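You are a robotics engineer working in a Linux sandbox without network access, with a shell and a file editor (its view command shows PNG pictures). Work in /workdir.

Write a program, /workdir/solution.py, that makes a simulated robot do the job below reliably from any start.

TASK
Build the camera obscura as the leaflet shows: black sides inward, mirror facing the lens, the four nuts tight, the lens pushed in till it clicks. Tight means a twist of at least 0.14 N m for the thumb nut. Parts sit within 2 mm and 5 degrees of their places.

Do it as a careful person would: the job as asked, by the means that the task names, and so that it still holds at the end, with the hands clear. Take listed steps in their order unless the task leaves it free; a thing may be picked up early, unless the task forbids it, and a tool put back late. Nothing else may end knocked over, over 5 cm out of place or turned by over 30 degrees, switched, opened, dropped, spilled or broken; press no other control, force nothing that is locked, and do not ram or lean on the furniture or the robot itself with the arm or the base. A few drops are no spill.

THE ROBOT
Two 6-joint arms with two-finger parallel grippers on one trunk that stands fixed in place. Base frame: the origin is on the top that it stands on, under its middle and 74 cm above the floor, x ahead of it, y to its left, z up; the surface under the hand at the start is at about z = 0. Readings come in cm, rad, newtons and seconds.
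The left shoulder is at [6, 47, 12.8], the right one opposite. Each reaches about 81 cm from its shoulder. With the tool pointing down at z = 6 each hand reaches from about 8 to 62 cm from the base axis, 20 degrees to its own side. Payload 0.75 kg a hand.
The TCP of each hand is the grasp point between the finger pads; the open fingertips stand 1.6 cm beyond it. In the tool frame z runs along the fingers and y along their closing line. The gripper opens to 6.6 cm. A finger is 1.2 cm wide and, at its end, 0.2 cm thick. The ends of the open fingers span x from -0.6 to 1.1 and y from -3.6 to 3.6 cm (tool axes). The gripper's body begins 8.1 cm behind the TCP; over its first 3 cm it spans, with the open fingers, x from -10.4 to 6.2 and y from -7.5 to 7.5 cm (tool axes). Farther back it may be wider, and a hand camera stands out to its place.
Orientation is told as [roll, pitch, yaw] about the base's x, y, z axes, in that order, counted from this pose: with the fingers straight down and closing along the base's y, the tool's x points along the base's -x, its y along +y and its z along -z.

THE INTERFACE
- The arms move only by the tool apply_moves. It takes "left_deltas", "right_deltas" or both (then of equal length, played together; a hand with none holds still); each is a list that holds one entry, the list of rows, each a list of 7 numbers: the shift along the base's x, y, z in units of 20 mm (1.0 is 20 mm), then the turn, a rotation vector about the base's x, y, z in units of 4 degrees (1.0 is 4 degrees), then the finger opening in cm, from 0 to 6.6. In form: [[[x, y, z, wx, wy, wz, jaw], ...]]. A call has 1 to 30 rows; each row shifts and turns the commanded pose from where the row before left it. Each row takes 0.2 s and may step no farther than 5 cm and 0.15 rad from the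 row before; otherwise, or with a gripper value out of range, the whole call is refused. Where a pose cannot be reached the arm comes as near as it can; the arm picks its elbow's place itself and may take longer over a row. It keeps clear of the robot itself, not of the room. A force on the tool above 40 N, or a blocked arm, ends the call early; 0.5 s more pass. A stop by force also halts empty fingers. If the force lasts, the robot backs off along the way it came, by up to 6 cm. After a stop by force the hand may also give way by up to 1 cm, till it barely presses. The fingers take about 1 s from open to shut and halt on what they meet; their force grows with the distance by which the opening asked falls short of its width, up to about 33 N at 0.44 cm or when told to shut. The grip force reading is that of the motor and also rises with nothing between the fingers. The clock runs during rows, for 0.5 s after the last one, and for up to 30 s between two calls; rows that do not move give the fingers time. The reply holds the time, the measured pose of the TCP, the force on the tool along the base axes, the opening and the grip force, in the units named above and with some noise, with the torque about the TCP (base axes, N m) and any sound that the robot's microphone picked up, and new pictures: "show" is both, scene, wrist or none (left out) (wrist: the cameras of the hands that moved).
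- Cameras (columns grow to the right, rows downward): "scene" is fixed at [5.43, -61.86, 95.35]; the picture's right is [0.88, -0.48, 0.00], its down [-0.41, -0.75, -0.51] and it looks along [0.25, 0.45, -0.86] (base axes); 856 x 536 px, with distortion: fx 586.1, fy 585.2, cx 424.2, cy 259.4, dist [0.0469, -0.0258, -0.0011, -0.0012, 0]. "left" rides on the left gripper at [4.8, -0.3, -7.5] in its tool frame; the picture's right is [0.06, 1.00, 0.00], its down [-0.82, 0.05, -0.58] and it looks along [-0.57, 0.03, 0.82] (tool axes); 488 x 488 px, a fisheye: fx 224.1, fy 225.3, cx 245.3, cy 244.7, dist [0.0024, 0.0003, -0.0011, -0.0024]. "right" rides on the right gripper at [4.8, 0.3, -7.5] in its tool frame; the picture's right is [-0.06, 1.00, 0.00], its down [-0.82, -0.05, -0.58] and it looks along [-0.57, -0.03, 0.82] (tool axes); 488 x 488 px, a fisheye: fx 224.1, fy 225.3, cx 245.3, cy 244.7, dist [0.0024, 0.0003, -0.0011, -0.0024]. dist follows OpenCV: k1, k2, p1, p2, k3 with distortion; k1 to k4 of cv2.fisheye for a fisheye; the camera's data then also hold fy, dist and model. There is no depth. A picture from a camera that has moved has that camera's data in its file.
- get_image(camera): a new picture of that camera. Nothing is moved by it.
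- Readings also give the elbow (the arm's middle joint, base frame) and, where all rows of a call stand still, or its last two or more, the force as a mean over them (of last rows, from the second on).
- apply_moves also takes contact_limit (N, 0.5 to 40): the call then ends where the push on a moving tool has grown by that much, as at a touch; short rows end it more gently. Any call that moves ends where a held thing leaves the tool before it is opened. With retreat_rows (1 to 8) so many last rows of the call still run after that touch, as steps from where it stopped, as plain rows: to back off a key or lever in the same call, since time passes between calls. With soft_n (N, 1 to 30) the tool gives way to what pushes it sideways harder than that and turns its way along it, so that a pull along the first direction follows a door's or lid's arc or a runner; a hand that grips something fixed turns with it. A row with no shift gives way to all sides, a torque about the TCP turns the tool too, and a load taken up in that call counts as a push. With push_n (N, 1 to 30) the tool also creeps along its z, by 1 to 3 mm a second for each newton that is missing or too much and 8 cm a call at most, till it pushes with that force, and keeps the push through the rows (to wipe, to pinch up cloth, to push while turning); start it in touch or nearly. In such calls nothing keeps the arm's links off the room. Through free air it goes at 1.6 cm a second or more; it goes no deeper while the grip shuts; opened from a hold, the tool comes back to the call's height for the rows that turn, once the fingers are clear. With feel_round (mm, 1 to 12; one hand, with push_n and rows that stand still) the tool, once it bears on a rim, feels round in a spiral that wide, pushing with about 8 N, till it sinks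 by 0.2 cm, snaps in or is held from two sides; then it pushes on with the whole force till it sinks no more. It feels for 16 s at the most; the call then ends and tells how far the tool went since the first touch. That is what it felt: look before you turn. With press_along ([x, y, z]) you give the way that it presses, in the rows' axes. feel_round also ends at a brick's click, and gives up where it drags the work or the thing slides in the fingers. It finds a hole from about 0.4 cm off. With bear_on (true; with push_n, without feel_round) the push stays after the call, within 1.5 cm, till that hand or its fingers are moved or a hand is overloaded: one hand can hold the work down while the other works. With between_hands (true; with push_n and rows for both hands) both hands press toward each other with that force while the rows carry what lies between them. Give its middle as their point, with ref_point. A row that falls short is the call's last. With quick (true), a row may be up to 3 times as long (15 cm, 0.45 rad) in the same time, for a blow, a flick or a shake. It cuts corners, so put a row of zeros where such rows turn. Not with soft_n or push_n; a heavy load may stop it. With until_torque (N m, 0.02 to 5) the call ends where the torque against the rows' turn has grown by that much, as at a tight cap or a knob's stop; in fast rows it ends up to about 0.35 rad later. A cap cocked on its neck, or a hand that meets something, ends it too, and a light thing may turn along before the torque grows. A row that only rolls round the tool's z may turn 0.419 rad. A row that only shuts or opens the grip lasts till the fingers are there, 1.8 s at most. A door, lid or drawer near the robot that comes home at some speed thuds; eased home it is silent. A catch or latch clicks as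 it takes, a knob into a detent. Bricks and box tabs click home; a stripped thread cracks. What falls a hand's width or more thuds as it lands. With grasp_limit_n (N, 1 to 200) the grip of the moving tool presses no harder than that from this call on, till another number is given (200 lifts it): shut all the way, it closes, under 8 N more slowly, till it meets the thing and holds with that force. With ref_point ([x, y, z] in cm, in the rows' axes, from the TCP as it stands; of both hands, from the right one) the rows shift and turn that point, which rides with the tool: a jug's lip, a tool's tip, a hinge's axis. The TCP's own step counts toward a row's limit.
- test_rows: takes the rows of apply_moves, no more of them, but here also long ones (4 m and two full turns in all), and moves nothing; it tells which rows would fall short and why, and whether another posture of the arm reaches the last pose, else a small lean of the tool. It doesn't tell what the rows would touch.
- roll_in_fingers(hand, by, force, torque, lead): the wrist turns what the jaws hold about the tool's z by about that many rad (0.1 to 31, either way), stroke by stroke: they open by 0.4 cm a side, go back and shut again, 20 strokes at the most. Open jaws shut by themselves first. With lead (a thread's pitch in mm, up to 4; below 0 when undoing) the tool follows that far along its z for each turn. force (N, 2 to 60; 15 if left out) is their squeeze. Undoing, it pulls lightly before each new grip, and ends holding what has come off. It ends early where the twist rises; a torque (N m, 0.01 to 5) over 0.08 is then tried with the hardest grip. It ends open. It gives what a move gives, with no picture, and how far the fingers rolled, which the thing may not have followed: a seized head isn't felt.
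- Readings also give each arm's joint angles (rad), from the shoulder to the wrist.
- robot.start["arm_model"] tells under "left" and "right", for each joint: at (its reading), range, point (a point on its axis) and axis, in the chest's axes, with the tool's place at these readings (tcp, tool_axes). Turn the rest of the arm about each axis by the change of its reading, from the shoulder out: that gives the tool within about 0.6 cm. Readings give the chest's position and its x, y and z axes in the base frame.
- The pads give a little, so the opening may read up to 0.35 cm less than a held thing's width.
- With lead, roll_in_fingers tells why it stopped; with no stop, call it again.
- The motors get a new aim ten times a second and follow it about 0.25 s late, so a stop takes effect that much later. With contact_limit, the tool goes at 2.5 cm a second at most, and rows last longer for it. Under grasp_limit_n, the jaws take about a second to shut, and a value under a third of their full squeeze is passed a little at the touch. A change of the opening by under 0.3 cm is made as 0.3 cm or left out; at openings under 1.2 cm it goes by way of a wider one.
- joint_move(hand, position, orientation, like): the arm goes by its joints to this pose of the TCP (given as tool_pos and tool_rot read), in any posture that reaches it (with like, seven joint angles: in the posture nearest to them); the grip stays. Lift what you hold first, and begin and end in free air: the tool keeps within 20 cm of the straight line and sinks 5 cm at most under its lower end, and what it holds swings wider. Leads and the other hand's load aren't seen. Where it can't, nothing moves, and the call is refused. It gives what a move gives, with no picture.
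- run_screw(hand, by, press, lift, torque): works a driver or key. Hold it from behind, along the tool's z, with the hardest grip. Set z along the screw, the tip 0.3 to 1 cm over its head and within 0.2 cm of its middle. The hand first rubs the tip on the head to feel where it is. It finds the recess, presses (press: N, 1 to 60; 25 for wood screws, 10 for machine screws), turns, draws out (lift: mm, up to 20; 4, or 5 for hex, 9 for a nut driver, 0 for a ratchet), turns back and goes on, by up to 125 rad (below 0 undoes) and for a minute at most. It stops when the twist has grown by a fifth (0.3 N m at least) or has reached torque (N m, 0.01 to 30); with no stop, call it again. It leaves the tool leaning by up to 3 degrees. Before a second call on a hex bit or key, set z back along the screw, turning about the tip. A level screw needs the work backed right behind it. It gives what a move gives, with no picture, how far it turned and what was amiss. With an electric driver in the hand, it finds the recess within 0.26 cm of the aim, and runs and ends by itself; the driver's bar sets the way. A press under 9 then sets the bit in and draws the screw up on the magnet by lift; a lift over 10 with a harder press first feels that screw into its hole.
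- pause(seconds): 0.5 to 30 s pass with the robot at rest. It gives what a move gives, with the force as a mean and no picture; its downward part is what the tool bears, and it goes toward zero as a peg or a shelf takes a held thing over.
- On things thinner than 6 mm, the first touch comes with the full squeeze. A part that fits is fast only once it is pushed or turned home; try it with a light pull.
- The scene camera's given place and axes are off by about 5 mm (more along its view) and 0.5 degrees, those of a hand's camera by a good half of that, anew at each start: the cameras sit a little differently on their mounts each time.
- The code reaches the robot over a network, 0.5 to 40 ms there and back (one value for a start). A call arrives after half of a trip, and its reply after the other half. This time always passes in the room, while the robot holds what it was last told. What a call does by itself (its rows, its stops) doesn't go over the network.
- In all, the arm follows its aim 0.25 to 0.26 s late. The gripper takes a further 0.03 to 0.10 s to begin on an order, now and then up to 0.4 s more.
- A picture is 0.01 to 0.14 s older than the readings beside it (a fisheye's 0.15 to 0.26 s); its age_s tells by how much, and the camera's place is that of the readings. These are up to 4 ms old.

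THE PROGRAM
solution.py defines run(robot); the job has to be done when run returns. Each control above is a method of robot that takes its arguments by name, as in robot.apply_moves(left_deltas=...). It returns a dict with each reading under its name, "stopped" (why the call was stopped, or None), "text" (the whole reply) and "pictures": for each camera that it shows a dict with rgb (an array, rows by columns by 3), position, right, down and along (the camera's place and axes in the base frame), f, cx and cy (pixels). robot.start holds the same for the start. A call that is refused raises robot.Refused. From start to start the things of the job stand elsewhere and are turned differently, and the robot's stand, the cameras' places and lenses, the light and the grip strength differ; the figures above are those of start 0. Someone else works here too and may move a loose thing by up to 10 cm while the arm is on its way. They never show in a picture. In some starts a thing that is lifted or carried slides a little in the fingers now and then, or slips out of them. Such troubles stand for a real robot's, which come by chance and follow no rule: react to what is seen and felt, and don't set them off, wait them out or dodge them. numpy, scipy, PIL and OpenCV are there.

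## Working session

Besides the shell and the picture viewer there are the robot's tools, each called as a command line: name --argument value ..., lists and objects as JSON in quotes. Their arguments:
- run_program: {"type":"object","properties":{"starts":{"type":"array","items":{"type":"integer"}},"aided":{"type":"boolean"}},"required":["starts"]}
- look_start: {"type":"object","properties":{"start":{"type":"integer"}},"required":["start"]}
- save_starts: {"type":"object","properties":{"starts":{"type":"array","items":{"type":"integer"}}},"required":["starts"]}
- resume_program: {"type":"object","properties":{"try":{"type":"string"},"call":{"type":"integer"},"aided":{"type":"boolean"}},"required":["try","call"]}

Start 0 reads:
clock: 0.0
left_tool_pos: [33.32, 12.02, 21.67]
left_tool_rot: [0.01, 0.009, -0.002]
left_wrist_force: [0.3, -0.5, 0.7]
left_wrist_torque: [0.05, 0.0, -0.01]
left_finger_gap: 6.6
left_grip_force: 0.0
left_joint angles: [0.908, 0.305, 0.0, 1.197, 0.0, 1.653, 0.906]
left_elbow: [15.09, 35.39, 39.61]
right_tool_pos: [33.59, -11.23, 21.68]
right_tool_rot: [-0.01, 0.009, 0.001]
right_wrist_force: [0.2, 0.4, 0.0]
right_wrist_torque: [-0.03, 0.05, -0.02]
right_finger_gap: 6.6
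right_grip_force: 0.1
right_joint angles: [0.915, 0.337, 0.0, 1.15, 0.002, 1.669, 0.913]
right_elbow: [15.5, -34.68, 39.2]
chest position: [-0.01, 0.0, 12.8]
chest axes: [[1.0, 0.0, 0.0], [0.0, 1.0, 0.0], [0.0, 0.0, 1.0]]
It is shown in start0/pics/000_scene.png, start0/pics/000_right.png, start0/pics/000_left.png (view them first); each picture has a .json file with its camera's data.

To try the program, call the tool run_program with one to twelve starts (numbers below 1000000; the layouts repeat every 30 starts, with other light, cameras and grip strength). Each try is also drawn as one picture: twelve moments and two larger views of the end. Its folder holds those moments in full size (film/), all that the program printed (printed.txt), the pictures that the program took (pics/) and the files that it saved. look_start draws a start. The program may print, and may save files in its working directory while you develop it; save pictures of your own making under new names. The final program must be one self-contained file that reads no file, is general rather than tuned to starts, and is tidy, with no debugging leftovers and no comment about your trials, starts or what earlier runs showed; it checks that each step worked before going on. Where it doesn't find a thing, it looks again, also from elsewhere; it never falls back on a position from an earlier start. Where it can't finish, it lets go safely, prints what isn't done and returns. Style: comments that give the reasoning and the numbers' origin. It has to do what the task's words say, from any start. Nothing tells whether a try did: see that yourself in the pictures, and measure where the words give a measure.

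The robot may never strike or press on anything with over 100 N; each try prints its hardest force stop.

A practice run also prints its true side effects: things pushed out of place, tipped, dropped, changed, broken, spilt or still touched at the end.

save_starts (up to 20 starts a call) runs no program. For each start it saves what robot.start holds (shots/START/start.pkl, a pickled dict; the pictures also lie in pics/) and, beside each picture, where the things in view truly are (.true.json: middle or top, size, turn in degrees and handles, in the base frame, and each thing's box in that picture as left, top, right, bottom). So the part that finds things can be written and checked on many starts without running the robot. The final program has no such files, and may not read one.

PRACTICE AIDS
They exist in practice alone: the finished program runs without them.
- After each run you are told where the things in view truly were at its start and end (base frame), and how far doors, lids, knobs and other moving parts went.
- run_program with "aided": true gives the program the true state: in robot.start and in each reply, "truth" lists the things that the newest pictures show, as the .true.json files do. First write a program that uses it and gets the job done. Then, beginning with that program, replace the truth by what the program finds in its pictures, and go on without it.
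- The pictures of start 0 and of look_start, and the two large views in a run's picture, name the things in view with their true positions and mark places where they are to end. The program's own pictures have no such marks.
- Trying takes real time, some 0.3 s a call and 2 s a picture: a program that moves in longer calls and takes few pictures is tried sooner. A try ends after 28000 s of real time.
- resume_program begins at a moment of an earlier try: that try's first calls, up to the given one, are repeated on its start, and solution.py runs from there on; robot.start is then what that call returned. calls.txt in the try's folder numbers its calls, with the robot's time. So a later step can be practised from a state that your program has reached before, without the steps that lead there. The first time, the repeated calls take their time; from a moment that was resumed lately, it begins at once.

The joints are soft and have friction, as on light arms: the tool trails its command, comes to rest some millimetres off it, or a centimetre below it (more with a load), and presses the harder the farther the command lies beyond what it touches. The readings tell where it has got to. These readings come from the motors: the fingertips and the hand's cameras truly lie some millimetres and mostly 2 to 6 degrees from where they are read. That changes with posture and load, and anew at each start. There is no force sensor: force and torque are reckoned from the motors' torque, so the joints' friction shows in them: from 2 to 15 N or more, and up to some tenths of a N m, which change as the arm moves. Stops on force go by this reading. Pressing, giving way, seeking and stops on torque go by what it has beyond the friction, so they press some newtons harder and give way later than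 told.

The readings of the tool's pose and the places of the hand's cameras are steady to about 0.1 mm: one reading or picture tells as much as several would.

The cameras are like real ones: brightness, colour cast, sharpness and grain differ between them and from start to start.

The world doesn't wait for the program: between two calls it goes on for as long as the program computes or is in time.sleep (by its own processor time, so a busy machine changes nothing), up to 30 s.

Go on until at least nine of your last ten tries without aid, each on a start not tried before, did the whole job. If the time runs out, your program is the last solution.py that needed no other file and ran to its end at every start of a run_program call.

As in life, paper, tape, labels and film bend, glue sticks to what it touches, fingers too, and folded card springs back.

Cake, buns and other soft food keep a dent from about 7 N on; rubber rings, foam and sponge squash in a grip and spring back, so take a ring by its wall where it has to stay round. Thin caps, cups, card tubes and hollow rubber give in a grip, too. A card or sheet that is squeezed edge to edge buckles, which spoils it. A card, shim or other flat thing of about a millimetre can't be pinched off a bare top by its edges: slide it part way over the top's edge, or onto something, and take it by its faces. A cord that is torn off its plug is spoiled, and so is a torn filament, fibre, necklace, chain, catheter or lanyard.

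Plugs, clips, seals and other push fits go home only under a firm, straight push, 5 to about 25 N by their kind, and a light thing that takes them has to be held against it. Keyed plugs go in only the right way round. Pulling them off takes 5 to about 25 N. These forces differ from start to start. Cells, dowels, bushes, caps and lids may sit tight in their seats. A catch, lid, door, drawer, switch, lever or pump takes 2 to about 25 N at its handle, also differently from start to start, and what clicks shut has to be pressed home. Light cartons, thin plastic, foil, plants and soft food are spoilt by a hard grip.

```bash
cd /workdir; ls -laR . | head -50; cat start0/pics/*.json; nproc; free -g; python3 -c "import cv2, numpy, scipy; print(cv2.__version__, numpy.__version__, scipy.__version__)"
```

```text
.:
total 16
drwxr-xr-x  4 agent agent 4096 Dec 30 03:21 .
drwxr-xr-x 22 root  root  4096 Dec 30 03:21 ..
drwxr-xr-x  2 agent agent 4096 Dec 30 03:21 pics
drwxr-xr-x  3 agent agent 4096 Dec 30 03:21 start0

./pics:
total 8
drwxr-xr-x 2 agent agent 4096 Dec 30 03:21 .
drwxr-xr-x 4 agent agent 4096 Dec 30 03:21 ..

./start0:
total 12
drwxr-xr-x 3 agent agent 4096 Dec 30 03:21 .
drwxr-xr-x 4 agent agent 4096 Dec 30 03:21 ..
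drwxr-xr-x 2 agent agent 4096 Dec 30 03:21 pics

./start0/pics:
total 1192
drwxr-xr-x 2 agent agent   4096 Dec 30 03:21 .
drwxr-xr-x 3 agent agent   4096 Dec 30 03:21 ..
-rw-r--r-- 1 agent agent    270 Jan  1  1970 000_left.json
-rw-r--r-- 1 agent agent 279615 Jan  1  1970 000_left.png
-rw-r--r-- 1 agent agent    275 Jan  1  1970 000_right.json
-rw-r--r-- 1 agent agent 312842 Jan  1  1970 000_right.png
-rw-r--r-- 1 agent agent    272 Jan  1  1970 000_scene.json
-rw-r--r-- 1 agent agent 599562 Jan  1  1970 000_scene.png
{"position": [28.62, 11.7, 29.18], "right": [-0.0571, 0.9983, 0.0125], "down": [0.822, 0.0399, 0.5681], "along": [0.5667, 0.0427, -0.8228], "f": 224.1, "cx": 245.3, "cy": 244.7, "fy": 225.3, "dist": [0.0024, 0.0003, -0.0011, -0.0024], "model": "fisheye", "age_s": 0.191}{"position": [28.85, -10.86, 29.23], "right": [0.0595, 0.9982, -0.0094], "down": [0.8222, -0.0436, 0.5676], "along": [0.5662, -0.0414, -0.8232], "f": 224.1, "cx": 245.3, "cy": 244.7, "fy": 225.3, "dist": [0.0024, 0.0003, -0.0011, -0.0024], "model": "fisheye", "age_s": 0.214}{"position": [5.43, -61.86, 95.35], "right": [0.8761, -0.482, 0.0], "down": [-0.414, -0.7524, -0.5123], "along": [0.247, 0.4489, -0.8588], "f": 586.1, "cx": 424.2, "cy": 259.4, "fy": 585.2, "dist": [0.0469, -0.0258, -0.0011, -0.0012, 0], "model": "radial", "age_s": 0.123}2
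               total        used        free      shared  buff/cache   available
Mem:               3           0           3           0           0           3
Swap:              0           0           0
4.12.0 2.3.5 1.16.1
```

View /workdir/start0/pics/000_scene.png

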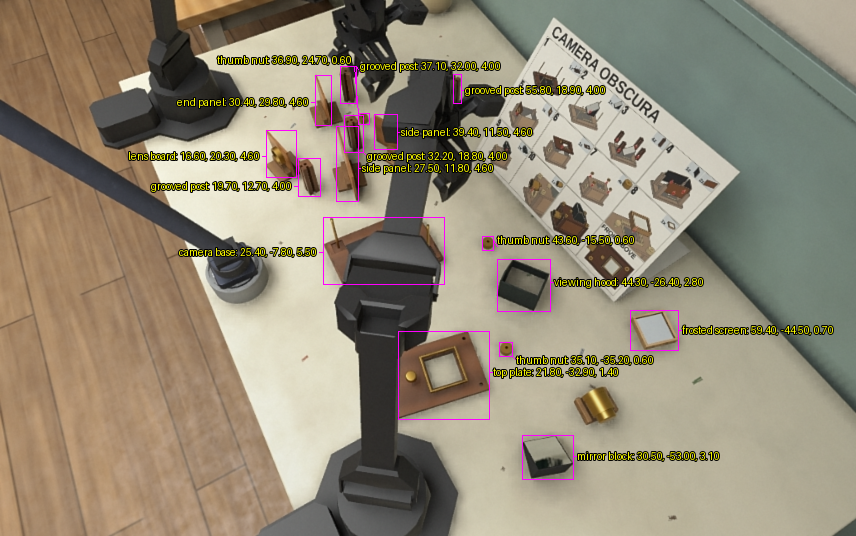

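View /workdir/start0/pics/000_right.png

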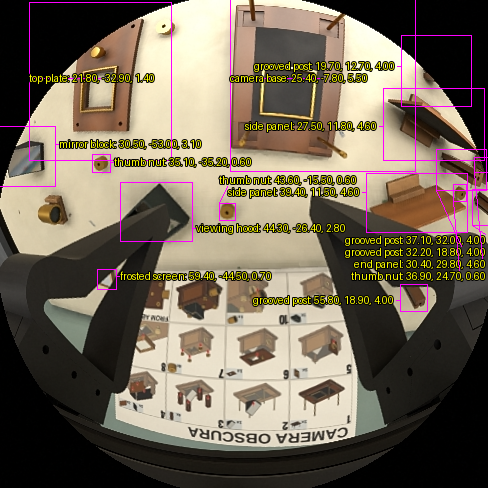

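View /workdir/start0/pics/000_left.png

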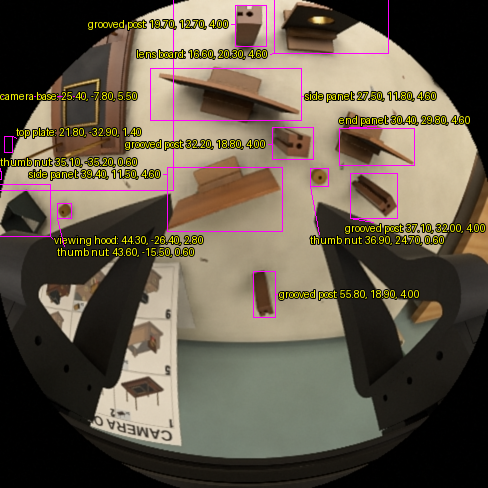

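save_starts --starts '[0,1,2,3,4,5,6,7,8,9,10,11,12,13,14,15,16,17,18,19]'

```text
shots/0: start.pkl, pics/000_scene.true.json, pics/000_right.true.json, pics/000_left.true.json
shots/1: start.pkl, pics/000_scene.true.json, pics/000_right.true.json, pics/000_left.true.json
shots/2: start.pkl, pics/000_scene.true.json, pics/000_right.true.json, pics/000_left.true.json
shots/3: start.pkl, pics/000_scene.true.json, pics/000_right.true.json, pics/000_left.true.json
shots/4: start.pkl, pics/000_scene.true.json, pics/000_right.true.json, pics/000_left.true.json
shots/5: start.pkl, pics/000_scene.true.json, pics/000_right.true.json, pics/000_left.true.json
shots/6: start.pkl, pics/000_scene.true.json, pics/000_right.true.json, pics/000_left.true.json
shots/7: start.pkl, pics/000_scene.true.json, pics/000_right.true.json, pics/000_left.true.json
shots/8: start.pkl, pics/000_scene.true.json, pics/000_right.true.json, pics/000_left.true.json
shots/9: start.pkl, pics/000_scene.true.json, pics/000_right.true.json, pics/000_left.true.json
shots/10: start.pkl, pics/000_scene.true.json, pics/000_right.true.json, pics/000_left.true.json
shots/11: start.pkl, pics/000_scene.true.json, pics/000_right.true.json, pics/000_left.true.json
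shots/12: start.pkl, pics/000_scene.true.json, pics/000_right.true.json, pics/000_left.true.json
shots/13: start.pkl, pics/000_scene.true.json, pics/000_right.true.json, pics/000_left.true.json
shots/14: start.pkl, pics/000_scene.true.json, pics/000_right.true.json, pics/000_left.true.json
shots/15: start.pkl, pics/000_scene.true.json, pics/000_right.true.json, pics/000_left.true.json
shots/16: start.pkl, pics/000_scene.true.json, pics/000_right.true.json, pics/000_left.true.json
shots/17: start.pkl, pics/000_scene.true.json, pics/000_right.true.json, pics/000_left.true.json
shots/18: start.pkl, pics/000_scene.true.json, pics/000_right.true.json, pics/000_left.true.json
shots/19: start.pkl, pics/000_scene.true.json, pics/000_right.true.json, pics/000_left.true.json
```

look_start --start 1

```text
clock: 0.0
left_tool_pos: [34.43, 8.37, 21.66]
left_tool_rot: [0.009, 0.007, -0.001]
left_wrist_force: [0.6, 0.1, 0.0]
left_wrist_torque: [0.01, 0.0, -0.02]
left_finger_gap: 6.6
left_grip_force: 0.1
left_joint angles: [0.935, 0.456, 0.0, 0.965, 0.0, 1.733, 0.934]
left_elbow: [17.01, 32.1, 37.09]
right_tool_pos: [34.84, -23.13, 21.78]
right_tool_rot: [-0.005, 0.009, 0.002]
right_wrist_force: [-0.9, 0.2, -0.2]
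right_wrist_torque: [0.01, -0.02, 0.01]
right_finger_gap: 6.6
right_grip_force: 0.0
right_joint angles: [0.691, 0.058, 0.0, 1.536, 0.002, 1.56, 0.689]
right_elbow: [11.9, -42.09, 42.42]
chest position: [-0.01, -0.0, 12.79]
chest axes: [[1.0, 0.0, 0.0], [0.0, 1.0, 0.0], [0.0, 0.0, 1.0]]
pictures: runs/002_start1/pics/000_scene.png, runs/002_start1/pics/000_right.png, runs/002_start1/pics/000_left.png
```

save_starts --starts '[20,21,22,23,24,25,26,27,28,29]'

```text
shots/20: start.pkl, pics/000_scene.true.json, pics/000_right.true.json, pics/000_left.true.json
shots/21: start.pkl, pics/000_scene.true.json, pics/000_right.true.json, pics/000_left.true.json
shots/22: start.pkl, pics/000_scene.true.json, pics/000_right.true.json, pics/000_left.true.json
shots/23: start.pkl, pics/000_scene.true.json, pics/000_right.true.json, pics/000_left.true.json
shots/24: start.pkl, pics/000_scene.true.json, pics/000_right.true.json, pics/000_left.true.json
shots/25: start.pkl, pics/000_scene.true.json, pics/000_right.true.json, pics/000_left.true.json
shots/26: start.pkl, pics/000_scene.true.json, pics/000_right.true.json, pics/000_left.true.json
shots/27: start.pkl, pics/000_scene.true.json, pics/000_right.true.json, pics/000_left.true.json
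shots/28: start.pkl, pics/000_scene.true.json, pics/000_right.true.json, pics/000_left.true.json
shots/29: start.pkl, pics/000_scene.true.json, pics/000_right.true.json, pics/000_left.true.json
```

```bash
cd /workdir; ls -R shots/0 runs; cat shots/0/pics/000_scene.true.json; echo; python3 -c "
import pickle
d=pickle.load(open('shots/0/start.pkl','rb'))
for k,v in d.items():
    if k=='pictures':
        for c,p in v.items():
            print(c,{kk:(vv if kk!='rgb' else vv.shape) for kk,vv in p.items()})
    else: print(k,repr(v))
"
```

```text
runs:
002_start1

runs/002_start1:
pics

runs/002_start1/pics:
000_left.json
000_left.png
000_right.json
000_right.png
000_scene.json
000_scene.png

shots/0:
pics
start.pkl

shots/0/pics:
000_left.json
000_left.png
000_left.true.json
000_right.json
000_right.png
000_right.true.json
000_scene.json
000_scene.png
000_scene.true.json
{"time_s": 0.0, "things": [{"name": "camera base", "centre": [25.4, -7.8, 5.5], "size": [19.0, 12.8, 11.0], "yaw": -3.0, "tilt": 0, "foot_top_z": [0.0, 11.0], "box": [323, 217, 444, 284]}, {"name": "mirror block", "centre": [30.5, -53.0, 3.1], "size": [5.4, 5.4, 6.2], "yaw": -109.0, "tilt": 0, "foot_top_z": [0.0, 6.2], "box": [522, 435, 573, 479]}, {"name": "grooved post", "centre": [55.8, 18.9, 4.0], "size": [2.2, 2.2, 8.0], "yaw": -66.0, "tilt": 0, "foot_top_z": [0.0, 8.0], "box": [453, 74, 461, 103]}, {"name": "grooved post", "centre": [19.7, 12.7, 4.0], "size": [2.2, 2.2, 8.0], "yaw": -174.0, "tilt": 0, "foot_top_z": [0.0, 8.0], "box": [298, 158, 320, 196]}, {"name": "grooved post", "centre": [37.1, 32.0, 4.0], "size": [2.2, 2.2, 8.0], "yaw": -128.0, "tilt": 0, "foot_top_z": [0.0, 8.0], "box": [340, 66, 356, 103]}, {"name": "grooved post", "centre": [32.2, 18.8, 4.0], "size": [2.2, 2.2, 8.0], "yaw":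 -178.0, "tilt": 0, "foot_top_z": [0.0, 8.0], "box": [344, 115, 363, 152]}, {"name": "side panel", "centre": [27.5, 11.8, 4.6], "size": [13.1, 0.4, 7.6], "yaw": -102.0, "tilt": 0, "foot_top_z": [0.8, 8.4], "box": [336, 126, 358, 201]}, {"name": "side panel", "centre": [39.4, 11.5, 4.6], "size": [13.1, 0.4, 7.6], "yaw": -65.0, "tilt": 0, "foot_top_z": [0.8, 8.4], "box": [374, 114, 397, 149]}, {"name": "end panel", "centre": [30.4, 29.8, 4.6], "size": [7.3, 0.4, 7.6], "yaw": -99.0, "tilt": 0, "foot_top_z": [0.8, 8.4], "box": [315, 75, 331, 125]}, {"name": "lens board", "centre": [16.6, 20.3, 4.6], "size": [7.3, 7.6, 1.4], "yaw": -80.0, "tilt": 92, "foot_top_z": [0.8, 8.4], "box": [266, 130, 296, 177]}, {"name": "top plate", "centre": [21.8, -32.9, 1.4], "size": [16.6, 10.8, 2.8], "yaw": -11.0, "tilt": 0, "foot_top_z": [0.0, 2.8], "box": [398, 331, 489, 419]}, {"name": "frosted screen", "centre": [59.4, -44.5, 0.7], "size": [5.8, 5.8, 1.4], "yaw": -105.0, "tilt": 0, "foot_top_z": [0.0, 1.4], "box": [630, 310, 678, 350]}, {"name": "viewing hood", "centre": [44.3, -26.4, 2.8], "size": [7.2, 7.2, 5.5], "yaw": 35.0, "tilt": 0, "foot_top_z": [0.0, 5.5], "box": [497, 259, 550, 311]}, {"name": "thumb nut", "centre": [36.9, 24.7, 0.6], "size": [2.0, 2.1, 1.2], "yaw": 29.0, "tilt": 0, "foot_top_z": [0.0, 1.2], "box": [358, 113, 369, 124]}, {"name": "thumb nut", "centre": [35.1, -35.2, 0.6], "size": [2.0, 2.1, 1.2], "yaw": 101.0, "tilt": 0, "foot_top_z": [0.0, 1.2], "box": [499, 342, 512, 356]}, {"name": "thumb nut", "centre": [43.6, -15.5, 0.6], "size": [2.0, 2.1, 1.2], "yaw": -164.0, "tilt": 0, "foot_top_z": [0.0, 1.2], "box": [482, 236, 493, 250]}]}
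stopped None
text 'clock: 0.0\nleft_tool_pos: [33.32, 12.02, 21.67]\nleft_tool_rot: [0.01, 0.009, -0.002]\nleft_wrist_force: [0.3, -0.5, 0.7]\nleft_wrist_torque: [0.05, 0.0, -0.01]\nleft_finger_gap: 6.6\nleft_grip_force: 0.0\nleft_joint angles: [0.908, 0.305, 0.0, 1.197, 0.0, 1.653, 0.906]\nleft_elbow: [15.09, 35.39, 39.61]\nright_tool_pos: [33.59, -11.23, 21.68]\nright_tool_rot: [-0.01, 0.009, 0.001]\nright_wrist_force: [0.2, 0.4, 0.0]\nright_wrist_torque: [-0.03, 0.05, -0.02]\nright_finger_gap: 6.6\nright_grip_force: 0.1\nright_joint angles: [0.915, 0.337, 0.0, 1.15, 0.002, 1.669, 0.913]\nright_elbow: [15.5, -34.68, 39.2]\nchest position: [-0.01, 0.0, 12.8]\nchest axes: [[1.0, 0.0, 0.0], [0.0, 1.0, 0.0], [0.0, 0.0, 1.0]]'
clock 0.0
left_tool_pos [33.32, 12.02, 21.67]
left_tool_rot [0.01, 0.009, -0.002]
left_wrist_force [0.3, -0.5, 0.7]
left_wrist_torque [0.05, 0.0, -0.01]
left_finger_gap 6.6
left_grip_force 0.0
left_joint angles [0.908, 0.305, 0.0, 1.197, 0.0, 1.653, 0.906]
left_elbow [15.09, 35.39, 39.61]
right_tool_pos [33.59, -11.23, 21.68]
right_tool_rot [-0.01, 0.009, 0.001]
right_wrist_force [0.2, 0.4, 0.0]
right_wrist_torque [-0.03, 0.05, -0.02]
right_finger_gap 6.6
right_grip_force 0.1
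right_joint angles [0.915, 0.337, 0.0, 1.15, 0.002, 1.669, 0.913]
right_elbow [15.5, -34.68, 39.2]
chest position [-0.01, 0.0, 12.8]
chest axes [[1.0, 0.0, 0.0], [0.0, 1.0, 0.0], [0.0, 0.0, 1.0]]
scene {'position': array([  5.43, -61.86,  95.35]), 'right': array([ 0.8761, -0.482 ,  0.    ]), 'down': array([-0.414 , -0.7524, -0.5123]), 'along': array([ 0.247 ,  0.4489, -0.8588]), 'f': 586.1, 'cx': 424.2, 'cy': 259.4, 'fy': 585.2, 'dist': array([ 0.0469, -0.0258, -0.0011, -0.0012,  0.    ]), 'model': 'radial', 'age_s': 0.123, 'rgb': (536, 856, 3)}
right {'position': array([ 28.85, -10.86,  29.23]), 'right': array([ 0.0595,  0.9982, -0.0094]), 'down': array([ 0.8222, -0.0436,  0.5676]), 'along': array([ 0.5662, -0.0414, -0.8232]), 'f': 224.1, 'cx': 245.3, 'cy': 244.7, 'fy': 225.3, 'dist': array([ 0.0024,  0.0003, -0.0011, -0.0024]), 'model': 'fisheye', 'age_s': 0.214, 'rgb': (488, 488, 3)}
left {'position': array([28.62, 11.7 , 29.18]), 'right': array([-0.0571,  0.9983,  0.0125]), 'down': array([0.822 , 0.0399, 0.5681]), 'along': array([ 0.5667,  0.0427, -0.8228]), 'f': 224.1, 'cx': 245.3, 'cy': 244.7, 'fy': 225.3, 'dist': array([ 0.0024,  0.0003, -0.0011, -0.0024]), 'model': 'fisheye', 'age_s': 0.191, 'rgb': (488, 488, 3)}
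arm_model {'left': {'at': [0.90809, 0.30613, 0.0, 1.19764, 0.0, 1.65195, 0.9053], 'range': [[-3.05433, 3.05433], [-1.81514, 1.22173], [0.0, 0.0], [0.03491, 3.10669], [-3.05433, 3.05433], [-1.8326, 2.19911], [-3.05433, 3.05433]], 'point': [[6.0, 47.0, -4.8], [6.0, 47.0, 0.0], [6.0, 47.0, 0.0], [15.06, 35.4, 26.81], [27.34, 19.67, 28.15], [33.47, 11.8, 28.82], [33.38, 11.92, 18.35]], 'axis': [[0.0, 0.0, -1.0], [0.7883, 0.6153, 0.0], [0.0, 0.0, 0.0], [0.7883, 0.6153, 0.0], [-0.6139, 0.7865, -0.067], [0.7883, 0.6153, 0.0], [0.0087, -0.0112, 0.9999]], 'slides': [False, False, False, False, False, False, False], 'tcp': [33.31, 12.02, 8.85], 'tool_axes': [[-1.0, 0.0019, 0.0079], [0.002, 0.9999, 0.0112], [-0.0079, 0.0112, -0.9999]]}, 'right': {'at': [0.91385, 0.3365, 0.0, 1.1507, 0.0014, 1.66801, 0.91211], 'range': [[-3.05433, 3.05433], [-1.81514, 1.22173], [0.0, 0.0], [0.03491, 3.10669], [-3.05433, 3.05433], [-1.8326, 2.19911], [-3.05433, 3.05433]], 'point': [[6.0, -47.0, -4.8], [6.0, -47.0, 0.0], [6.0, -47.0, 0.0], [15.48, -34.71, 26.35], [27.65, -18.92, 28.02], [33.74, -11.03, 28.86], [33.64, -11.14, 18.39]], 'axis': [[0.0, 0.0, 1.0], [-0.7918, 0.6107, 0.0], [0.0, 0.0, 0.0], [-0.7918, 0.6107, 0.0], [0.6086, 0.7891, 0.0835], [-0.7919, 0.6106, 0.0015], [-0.0095, -0.0099, -0.9999]], 'slides': [False, False, False, False, False, False, False], 'tcp': [33.56, -11.23, 8.89], 'tool_axes': [[-1.0, -0.0009, 0.0087], [-0.001, 1.0, -0.0099], [-0.0087, -0.0099, -0.9999]]}}
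```

View /workdir/runs/002_start1/pics/000_scene.png

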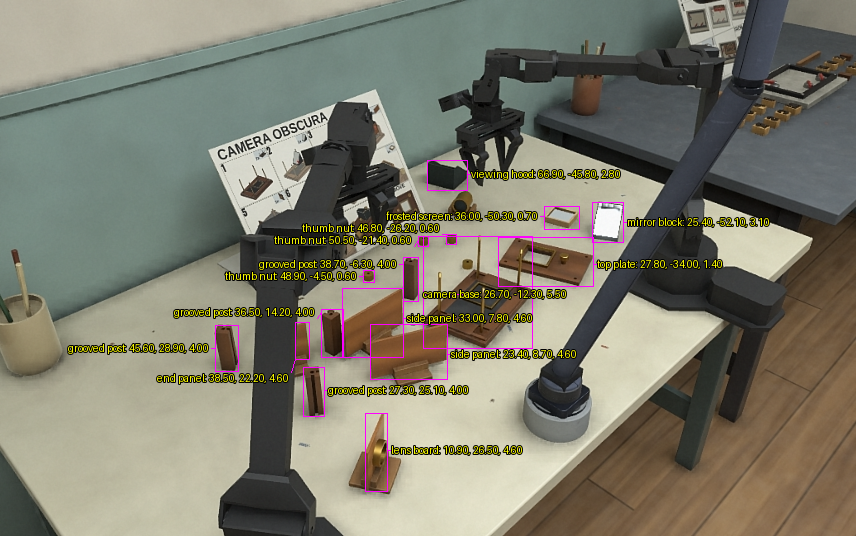

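```bash
cd /workdir; mkdir -p dev; cat > dev/mont.py <<'E'
import pickle, numpy as np, cv2, json
for g in range(5):
    ims=[]
    for s in range(g*6,g*6+6):
        d=pickle.load(open(f'shots/{s}/start.pkl','rb'))
        im=d['pictures']['scene']['rgb'][:,:,::-1].copy()
        print(s,im.shape,d['pictures']['scene']['position'],d['pictures']['scene']['f'],d['pictures']['left']['rgb'].shape,d['pictures']['left']['f'],d['left_tool_pos'],d['right_tool_pos'],d['arm_model']['left']['point'][1],d['chest position'])
        cv2.putText(im,str(s),(10,30),0,1,(0,0,255),2)
        ims.append(cv2.resize(im,(856,536)))
    m=np.vstack([np.hstack(ims[i:i+2]) for i in (0,2,4)])
    cv2.imwrite(f'dev/mont{g}.png',m)
E
python3 dev/mont.py
```

```text
0 (536, 856, 3) [  5.43 -61.86  95.35] 586.1 (488, 488, 3) 224.1 [33.32, 12.02, 21.67] [33.59, -11.23, 21.68] [6.0, 47.0, 0.0] [-0.01, 0.0, 12.8]
1 (536, 856, 3) [-43.76  71.46  82.02] 731.4 (488, 488, 3) 224.1 [34.43, 8.37, 21.66] [34.84, -23.13, 21.78] [6.0, 47.0, 0.0] [-0.01, -0.0, 12.79]
2 (536, 856, 3) [-13.56 -50.9   90.49] 690.2 (488, 488, 3) 224.1 [32.67, 13.78, 21.73] [33.28, -12.02, 21.75] [6.0, 47.0, 0.0] [-0.02, 0.01, 12.79]
3 (536, 856, 3) [ 7.000e-02 -6.814e+01  8.880e+01] 564.3 (488, 488, 3) 224.1 [37.12, 19.31, 21.67] [33.19, -12.3, 21.69] [6.0, 47.0, 0.0] [0.01, -0.0, 12.8]
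4 (536, 856, 3) [ -6.26 -47.42 100.66] 607.4 (488, 488, 3) 224.1 [32.35, 47.86, 24.01] [39.59, -46.98, 20.45] [6.0, 47.0, 0.0] [0.0, 0.01, 12.78]
5 (536, 856, 3) [ -2.47 -46.97 108.77] 615.1 (488, 488, 3) 224.1 [30.05, 29.19, 35.2] [30.06, -46.97, 32.62] [6.0, 47.0, 0.0] [0.0, 0.02, 12.81]
6 (536, 856, 3) [-14.98 -43.63  97.47] 644.8 (488, 488, 3) 224.1 [33.37, 35.56, 26.99] [39.62, -47.03, 20.44] [6.0, 47.0, 0.0] [-0.01, 0.0, 12.79]
7 (536, 856, 3) [  8.74   2.73 112.88] 677.4 (488, 488, 3) 224.1 [32.84, 13.38, 21.72] [36.22, -20.91, 21.75] [6.0, 47.0, 0.0] [0.0, 0.02, 12.82]
8 (536, 856, 3) [-28.39  61.2   64.91] 723.8 (488, 488, 3) 224.1 [32.2, 14.83, 21.68] [31.55, -16.03, 21.75] [6.0, 47.0, 0.0] [-0.01, -0.02, 12.81]
9 (536, 856, 3) [-111.25  187.99  155.37] 731.4 (488, 488, 3) 224.1 [33.99, 9.93, 21.62] [34.6, -23.53, 25.28] [6.0, 47.0, 0.0] [0.02, 0.02, 12.81]
10 (536, 856, 3) [-12.99  44.85  88.92] 731.4 (488, 488, 3) 224.1 [33.59, 25.02, 26.14] [34.4, -8.6, 25.94] [6.0, 47.0, 0.0] [-0.01, 0.01, 12.8]
11 (536, 856, 3) [-15.48 -99.58 102.95] 731.4 (488, 488, 3) 224.1 [29.78, 29.48, 29.76] [28.95, -0.99, 21.49] [6.0, 47.0, 0.0] [-0.01, 0.01, 12.8]
12 (536, 856, 3) [-31.94 -60.67 127.08] 731.4 (488, 488, 3) 224.1 [37.95, 33.1, 26.17] [30.08, -46.99, 32.61] [6.0, 47.0, 0.0] [-0.01, -0.01, 12.79]
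13 (536, 856, 3) [-30.23  64.3   44.83] 731.4 (488, 488, 3) 224.1 [34.32, 8.88, 21.61] [29.17, -20.07, 30.28] [6.0, 47.0, 0.0] [-0.01, -0.01, 12.79]
14 (536, 856, 3) [-26.02 -68.76 104.79] 731.4 (488, 488, 3) 224.1 [36.59, 35.98, 26.19] [28.73, -3.98, 25.94] [6.0, 47.0, 0.0] [0.01, -0.0, 12.8]
15 (536, 856, 3) [-37.02  54.38 113.05] 731.4 (488, 488, 3) 224.1 [34.69, 7.28, 21.57] [29.95, -18.94, 29.64] [6.0, 47.0, 0.0] [-0.01, 0.01, 12.8]
16 (536, 856, 3) [-23.28 -92.21 102.33] 731.4 (488, 488, 3) 224.1 [31.5, 16.35, 26.06] [33.45, -11.64, 25.99] [6.0, 47.0, 0.0] [-0.0, 0.01, 12.8]
17 (536, 856, 3) [ -8.65 -60.66  98.16] 685.0 (488, 488, 3) 224.1 [30.1, 18.75, 26.12] [34.37, -8.64, 25.89] [6.0, 47.0, 0.0] [-0.02, -0.02, 12.81]
18 (536, 856, 3) [ -5.63   9.07 115.08] 721.5 (488, 488, 3) 224.1 [30.16, 43.79, 30.43] [29.0, 0.2, 21.52] [6.0, 47.0, 0.0] [0.0, -0.0, 12.79]
19 (536, 856, 3) [ -8.04 -63.03 126.08] 688.1 (488, 488, 3) 224.1 [33.84, 24.7, 26.17] [34.8, -6.77, 25.89] [6.0, 47.0, 0.0] [0.01, 0.0, 12.79]
20 (536, 856, 3) [-22.49 -70.13 120.65] 731.4 (488, 488, 3) 224.1 [32.6, 13.97, 26.02] [30.86, -17.49, 26.04] [6.0, 47.0, 0.0] [-0.01, 0.01, 12.79]
21 (536, 856, 3) [  5.91 -18.58 114.04] 603.0 (488, 488, 3) 224.1 [32.7, 26.09, 29.12] [28.28, -6.35, 27.0] [6.0, 47.0, 0.0] [-0.01, 0.01, 12.8]
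22 (536, 856, 3) [-19.95 -46.37  86.86] 574.3 (488, 488, 3) 224.1 [32.84, 26.03, 26.39] [34.88, -6.18, 21.58] [6.0, 47.0, 0.0] [-0.0, -0.0, 12.79]
23 (536, 856, 3) [10.37 38.23 93.02] 469.8 (488, 488, 3) 224.1 [33.89, 10.31, 24.75] [32.73, -26.06, 26.49] [6.0, 47.0, 0.0] [0.02, 0.01, 12.79]
24 (536, 856, 3) [-22.04  60.71  87.73] 597.3 (488, 488, 3) 224.1 [39.66, 46.94, 29.24] [32.09, -40.85, 29.68] [6.0, 47.0, 0.0] [0.0, -0.01, 12.8]
25 (536, 856, 3) [-47.26 -75.43  82.56] 731.4 (488, 488, 3) 224.1 [30.24, 18.49, 26.07] [34.15, -9.6, 25.99] [6.0, 47.0, 0.0] [0.01, 0.01, 12.8]
26 (536, 856, 3) [-42.96 -60.28  69.23] 663.5 (488, 488, 3) 224.1 [37.93, 23.12, 21.78] [37.79, -18.0, 21.78] [6.0, 47.0, 0.0] [-0.01, -0.0, 12.8]
27 (536, 856, 3) [-10.31 -67.96  99.1 ] 596.3 (488, 488, 3) 224.1 [31.14, 17.01, 25.63] [27.08, -10.43, 27.29] [6.0, 47.0, 0.0] [0.01, -0.02, 12.8]
28 (536, 856, 3) [-12.37  86.3  104.88] 731.4 (488, 488, 3) 224.1 [29.87, 19.06, 28.93] [27.95, -7.8, 27.01] [6.0, 47.0, 0.0] [0.01, 0.0, 12.81]
29 (536, 856, 3) [-22.22 -54.16  92.56] 687.4 (488, 488, 3) 224.1 [27.92, 7.93, 29.41] [31.48, -16.26, 26.07] [6.0, 47.0, 0.0] [-0.0, -0.0, 12.8]
```

View /workdir/dev/mont0.png

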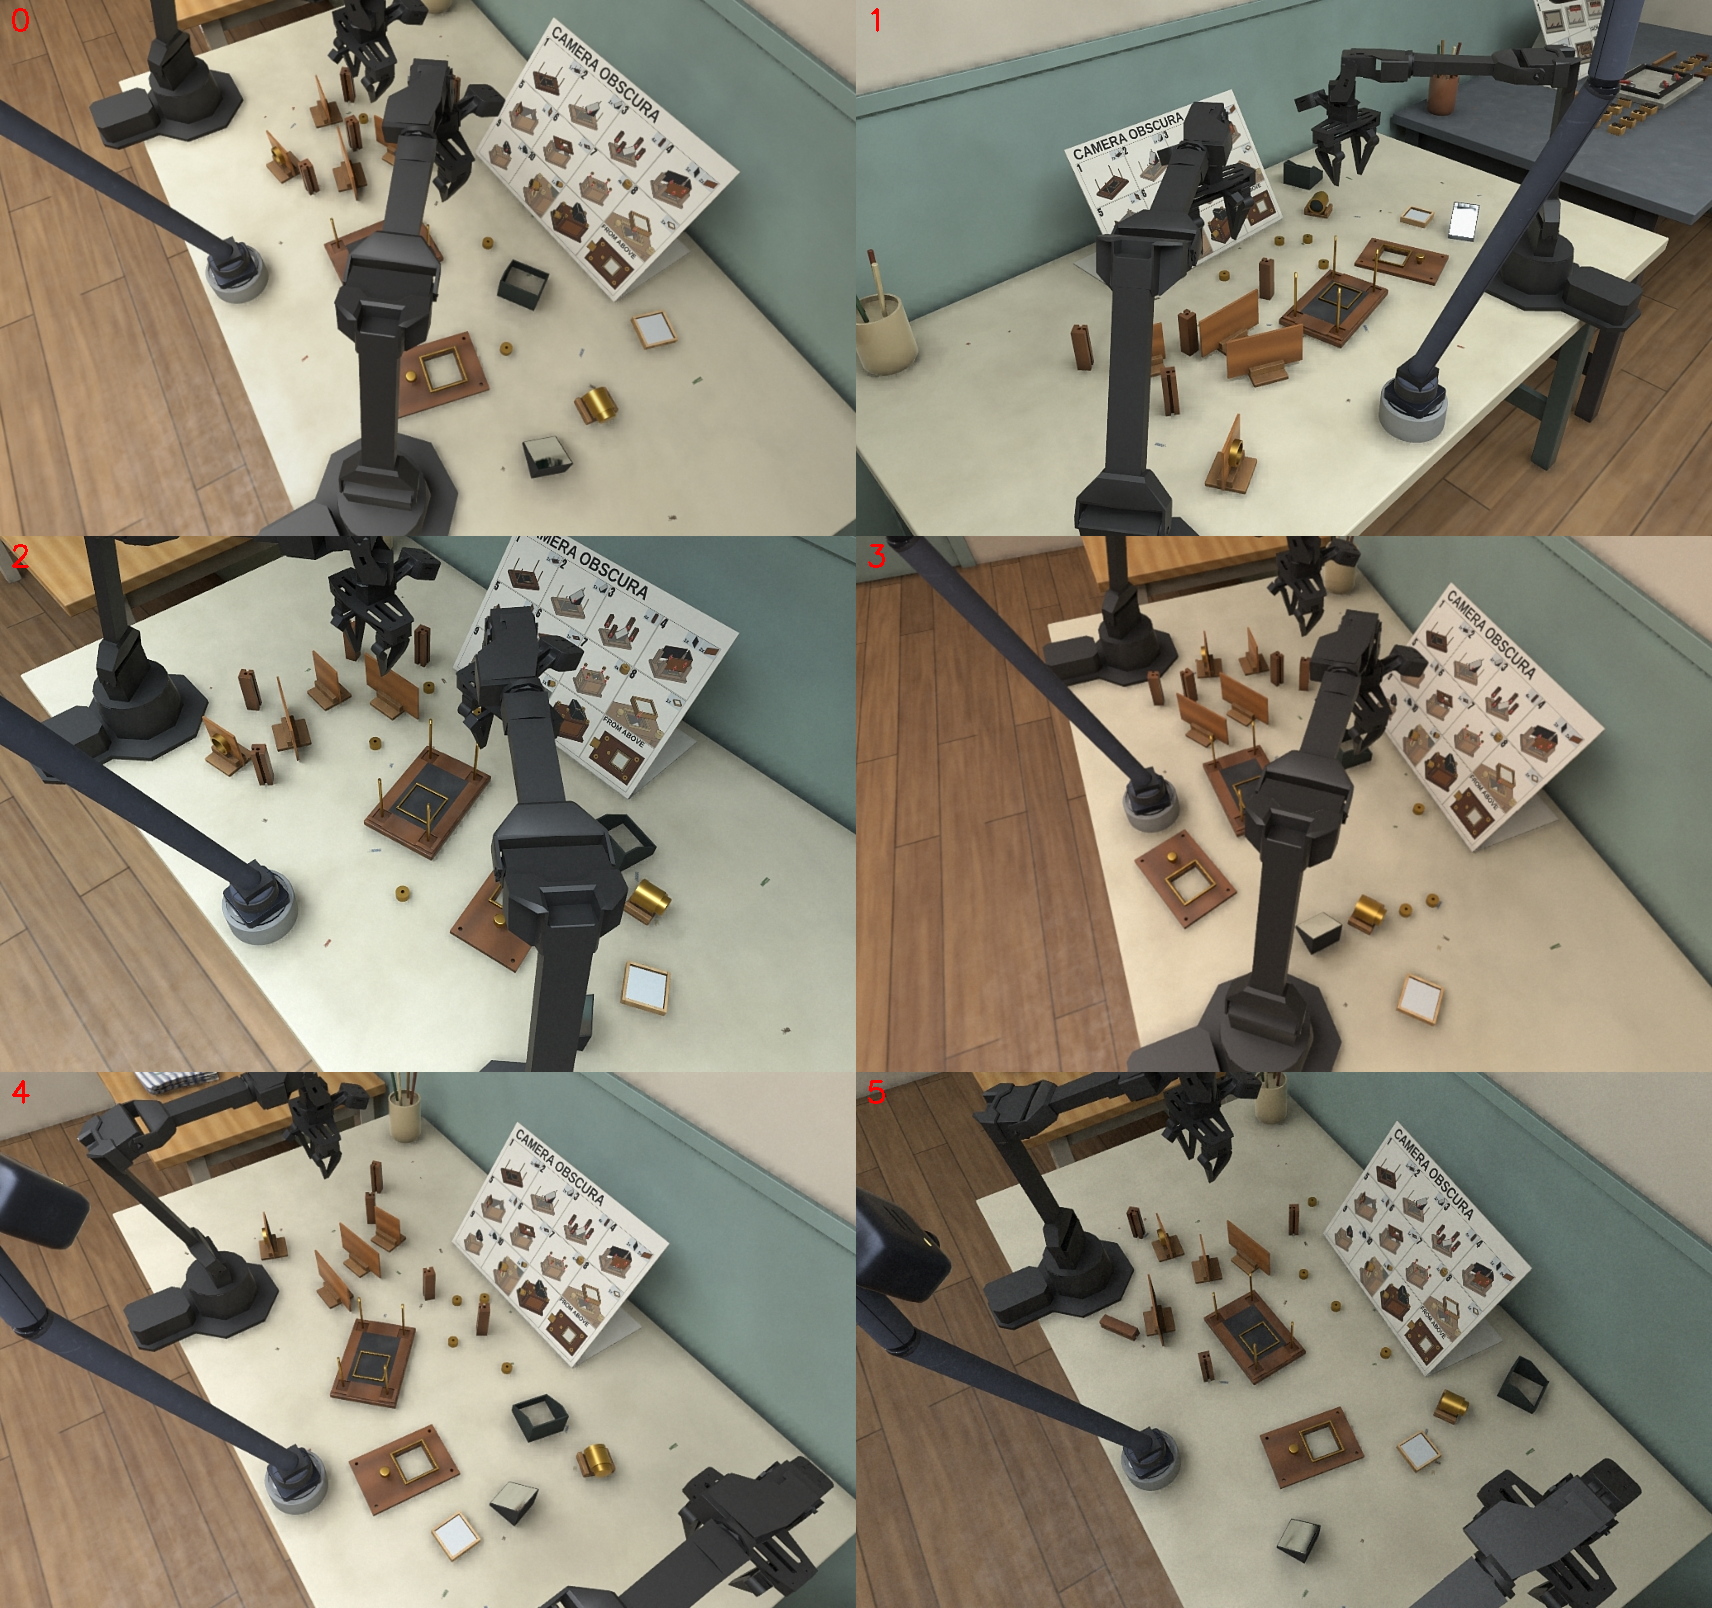

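```bash
cd /workdir; cat > dev/tab.py <<'E'
import json
allk=set()
T={}
for s in range(30):
    th={}
    for c in ('scene','left','right'):
        for t in json.load(open(f'shots/{s}/pics/000_{c}.true.json'))['things']:
            allk|=set(t.keys())
            th[(t['name'],tuple(t['centre']))]=t
    T[s]=list(th.values())
names=sorted({t['name'] for s in T for t in T[s]})
print(allk,names)
for n in names:
    print('==',n, {tuple(t['size']) for s in T for t in T[s] if t['name']==n})
    for s in T:
        print(s,end=': ')
        print(' '.join(f"({t['centre'][0]:.0f},{t['centre'][1]:.0f},{t['yaw']:.0f}"+(f",T{t['tilt']}" if t['tilt'] and n not in('lens board',) else '')+")" for t in T[s] if t['name']==n),end='; ' if n not in('grooved post','thumb nut') else '\n')
    print()
E
python3 dev/tab.py
```

```text
{'yaw', 'centre', 'foot_top_z', 'tilt', 'box', 'size', 'name'} ['camera base', 'end panel', 'frosted screen', 'grooved post', 'lens board', 'mirror block', 'side panel', 'thumb nut', 'top plate', 'viewing hood']
== camera base {(19.0, 12.8, 11.0)}
0: (25,-8,-3); 1: (27,-12,-77); 2: (32,-1,-163); 3: (19,-2,-87); 4: (24,15,-135); 5: (30,14,-87); 6: (21,22,61); 7: (30,-14,-16); 8: (21,-7,-89); 9: (35,-13,-13); 10: (37,-1,-97); 11: (26,4,-9); 12: (25,-6,-78); 13: (16,-11,-6); 14: (34,10,-81); 15: (38,-11,-84); 16: (34,-3,-88); 17: (32,-9,-93); 18: (20,9,1); 19: (33,-1,-98); 20: (35,-8,-83); 21: (17,4,94); 22: (16,1,0); 23: (25,-13,-177); 24: (18,-9,-102); 25: (31,-0,-88); 26: (36,-4,-82); 27: (29,-8,-108); 28: (42,2,81); 29: (34,-10,-102); 
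== end panel {(7.3, 0.4, 7.6)}
0: (30,30,-99); 1: (38,22,-112); 2: (34,30,-92); 3: (32,34,-93); 4: (44,44,-73); 5: (30,34,-109); 6: (41,52,-68); 7: (25,26,-88); 8: (29,32,-98); 9: (33,26,-111); 10: (40,40,-97); 11: (37,38,-81); 12: (25,35,-86); 13: (26,28,-93); 14: (36,49,-84); 15: (48,21,-76); 16: (39,35,-65); 17: (43,28,-77); 18: (28,40,-52); 19: (45,36,-91); 20: (36,28,-66); 21: (36,40,-110); 22: (29,42,-100); 23: (30,26,-97); 24: (27,18,-88); 25: (31,36,-62); 26: (32,31,-87); 27: (46,30,-97); 28: (38,45,-59); 29: (49,29,-93); 
== frosted screen {(5.8, 5.8, 1.4)}
0: (59,-44,-105); 1: (36,-50,105); 2: (33,-44,-59); 3: (30,-50,-44); 4: (18,-22,91); 5: (42,-24,179); 6: (41,-25,-27); 7: (56,-43,-101); 8: (1,-24,11); 9: (68,-45,36); 10: (17,-35,51); 11: (45,-40,22); 12: (-2,-33,177); 13: (39,-58,-40); 14: (13,2,96); 15: (8,-23,-96); 16: (37,-51,-93); 17: (39,-61,-100); 18: (60,-32,-169); 19: (29,-42,65); 20: (54,-40,-4); 21: (53,-42,100); 22: (26,-14,113); 23: (4,-29,-172); 24: (-4,-29,-68); 25: (45,-26,76); 26: (56,-36,88); 27: (58,-50,83); 28: (36,-45,-78); 29: (38,-50,-91); 
== grooved post {(2.2, 2.2, 8.0)}
0: (56,19,-66) (20,13,-174) (37,32,-128) (32,19,-178)
1: (39,-6,-65) (36,14,-83) (27,25,148) (46,29,-137)
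2: (53,26,-163) (44,36,27) (14,21,140) (22,37,-49)
3: (35,26,-70) (15,28,111) (40,22,61) (8,29,-19)
4: (47,10,57) (51,60,129) (44,51,-33) (43,24,71)
5: (17,11,-107) (52,34,150) (22,52,-136) (7,30,-148,T90)
6: (38,28,-172) (43,64,-109) (40,22,-142) (31,46,35)
7: (46,2,130) (34,1,165) (47,38,45) (48,22,-39)
8: (38,-25,147) (26,39,88) (35,23,-157) (26,13,-96)
9: (42,7,-28) (38,38,64) (43,28,82) (40,-1,19)
10: (50,-4,65) (32,13,168) (32,30,172) (45,12,28)
11: (47,6,-33) (47,31,-141) (8,10,28) (11,27,-64)
12: (37,1,-100) (45,23,-30) (22,42,-7) (39,29,87)
13: (36,-4,-18) (26,21,-115) (18,26,-41) (44,16,-134)
14: (14,18,-81) (47,50,121) (43,26,102) (39,56,-96)
15: (47,6,-177) (52,28,12) (25,-9,27) (37,39,125)
16: (23,19,-136) (41,19,-9) (48,44,-122) (38,24,132)
17: (57,26,114) (46,-7,127) (32,24,22) (26,31,27)
18: (41,27,87) (46,30,-71) (46,44,-107) (33,31,92)
19: (45,-8,-7) (31,14,180) (38,37,-118) (32,45,-59)
20: (49,-20,35) (42,36,-145) (34,8,116) (14,31,82)
21: (43,18,17) (48,31,152) (55,26,124) (36,15,41)
22: (46,40,173) (30,17,37) (26,19,-46) (34,12,-161)
23: (58,24,-153) (41,-11,-116) (50,9,146) (66,19,-84)
24: (27,5,148) (36,-16,80) (14,19,-11) (36,10,-45)
25: (53,30,5) (41,47,90) (42,21,86) (45,28,121)
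26: (25,6,167) (37,43,-145) (9,34,135) (23,14,3)
27: (52,8,154) (56,14,-74) (9,19,-176) (34,8,-176)
28: (22,6,-113) (37,20,27) (63,22,112) (50,48,94)
29: (48,14,71) (32,27,-115) (25,32,-36) (40,33,37)

== lens board {(7.3, 7.6, 1.4)}
0: (17,20,-80); 1: (11,26,-59); 2: (12,29,-78); 3: (21,36,-104); 4: (20,55,-109); 5: (25,44,-99); 6: (28,54,-82); 7: (12,21,-90); 8: (14,26,-56); 9: (11,28,-78); 10: (19,38,-74); 11: (20,38,-102); 12: (9,20,-108); 13: (11,25,-94); 14: (20,44,-109); 15: (15,26,-94); 16: (26,40,-69); 17: (12,28,-105); 18: (10,32,-120); 19: (18,34,-87); 20: (25,26,-92); 21: (24,38,-123); 22: (-1,31,-108); 23: (13,23,-59); 24: (7,30,-56); 25: (12,32,-116); 26: (21,37,-71); 27: (21,26,-71); 28: (16,34,-114); 29: (17,29,-96); 
== mirror block {(5.4, 5.4, 6.2)}
0: (30,-53,-109); 1: (25,-52,-62); 2: (21,-40,-53); 3: (20,-34,-83); 4: (29,-23,-76); 5: (15,-26,-61); 6: (25,-23,-98); 7: (21,-50,-101); 8: (24,-50,-44); 9: (25,-53,-67); 10: (28,-42,-82); 11: (18,-29,-91); 12: (28,-48,-73); 13: (24,-50,-64); 14: (18,-28,-42); 15: (22,-42,-111); 16: (20,-39,-83); 17: (31,-51,-111); 18: (19,-31,-88); 19: (15,-30,-75); 20: (32,-54,-43); 21: (26,-43,-45); 22: (14,-32,-84); 23: (25,-50,-82); 24: (28,-45,-94); 25: (22,-37,-44); 26: (8,-30,-109); 27: (31,-49,-62); 28: (21,-34,-97); 29: (23,-48,-80); 
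== side panel {(13.1, 0.4, 7.6)}
0: (28,12,-102) (39,12,-65); 1: (23,9,-114) (33,8,-89); 2: (23,26,-114) (41,21,-84); 3: (15,16,-57) (25,19,-59); 4: (26,35,-88) (35,40,-80); 5: (15,27,-108) (39,32,-78); 6: (24,42,-98) (36,38,-88); 7: (16,8,-70) (33,13,-111); 8: (18,11,-83) (33,1,-76); 9: (15,3,-83) (29,9,-67); 10: (22,25,-85) (39,22,-64); 11: (26,25,-97) (35,22,-82); 12: (20,13,-120) (34,16,-90); 13: (20,7,-104) (30,6,-64); 14: (18,30,-65) (31,35,-114); 15: (25,15,-114) (36,15,-110); 16: (12,19,-78) (31,20,-73); 17: (26,17,-74) (37,12,-78); 18: (22,28,-94) (33,20,-88); 19: (26,22,-89) (38,18,-105); 20: (25,14,-84) (42,14,-62); 21: (23,23,-103) (34,25,-84); 22: (13,26,-92) (27,30,-86); 23: (26,13,-56) (42,11,-69); 24: (8,10,-60) (18,13,-90); 25: (13,13,-67) (23,26,-78); 26: (12,17,-77) (29,16,-87); 27: (25,12,-90) (38,14,-96); 28: (11,15,-74) (29,29,-58); 29: (24,13,-103) (40,14,-57); 
== thumb nut {(2.0, 2.1, 1.2)}
0: (37,25,29) (35,-35,101) (44,-16,-164)
1: (50,-21,124) (49,-4,-63) (47,-26,109)
2: (49,19,-149) (51,8,-35) (33,15,29)
3: (36,8,74) (48,-18,-162) (40,-36,31)
4: (40,11,86) (52,17,109) (45,-0,142)
5: (47,22,15) (50,-4,56) (61,39,-28)
6: (50,37,34) (42,12,-132) (50,20,33)
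7: (11,-7,87) (39,4,-91) (41,15,-145)
8: (32,-12,-135) (31,-19,125) (8,-14,-79)
9: (44,13,2) (12,-7,-3) (50,-21,-157)
10: (37,33,95) (21,-6,170) (12,-3,169)
11: (45,-17,-105) (13,-16,-120) (24,-13,-24)
12: (28,20,-120) (48,-35,-128) (8,-10,155)
13: (42,-18,-87) (32,-25,13) (42,-4,-127)
14: (30,25,-178) (45,17,38) (47,-2,-156)
15: (19,-3,-63) (59,-34,106) (49,-10,34)
16: (25,13,117) (16,0,-120) (45,-10,-137)
17: (24,6,-135) (36,-29,-47) (17,-10,157)
18: (33,51,65) (39,2,-131) (37,11,77)
19: (52,5,145) (47,-17,-37) (19,0,95)
20: (47,29,-53) (14,-14,-105) (22,2,85)
21: (60,30,123) (30,-3,1) (39,-8,-122)
22: (-5,10,40) (20,15,-112) (-2,-10,83)
23: (43,26,131) (40,-16,96) (43,-3,30)
24: (37,-23,71) (-2,-22,85) (31,-20,-100)
25: (48,0,68) (29,16,28) (14,4,26)
26: (38,14,40) (6,-5,110) (7,-10,-55)
27: (41,-18,-22) (60,7,65) (12,-0,81)
28: (17,5,11) (43,16,-148) (26,-4,-79)
29: (52,-1,59) (46,-1,-64) (47,-25,48)

== top plate {(16.6, 10.8, 2.8)}
0: (22,-33,-11); 1: (28,-34,20); 2: (28,-23,15); 3: (2,-16,-72); 4: (17,-7,-7); 5: (26,-13,-11); 6: (24,-5,91); 7: (22,-33,179); 8: (22,-32,-94); 9: (23,-34,45); 10: (11,-18,1); 11: (33,-26,-177); 12: (23,-28,95); 13: (24,-38,9); 14: (38,-14,-85); 15: (39,-34,56); 16: (36,-24,-96); 17: (18,-31,61); 18: (26,-11,12); 19: (30,-26,8); 20: (21,-32,-108); 21: (16,-20,-160); 22: (13,-17,-86); 23: (35,-33,42); 24: (22,-32,-165); 25: (15,-22,4); 26: (22,-26,-87); 27: (14,-30,147); 28: (22,-18,-130); 29: (31,-31,99); 
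== viewing hood {(7.2, 7.2, 5.5)}
0: (44,-26,35); 1: (67,-46,-74); 2: (48,-27,-11); 3: (41,0,3); 4: (43,-12,77); 5: (68,-25,-65); 6: (51,-12,92); 7: (40,-36,116); 8: (41,-34,-68); 9: (44,-39,49); 10: (48,-28,-49); 11: (48,-8,-98); 12: (42,-21,55); 13: (45,-37,-40); 14: (53,-17,-14); 15: (22,-20,-31); 16: (60,-36,-56); 17: (45,-26,-141); 18: (44,-20,72); 19: (48,-26,93); 20: (42,-28,-96); 21: (38,5,78); 22: (43,-29,121); 23: (54,-47,-152); 24: (23,-60,-81); 25: (36,-22,176); 26: (39,-27,-116); 27: (38,-30,-86); 28: (38,-25,-1); 29: (12,-10,168); 
```

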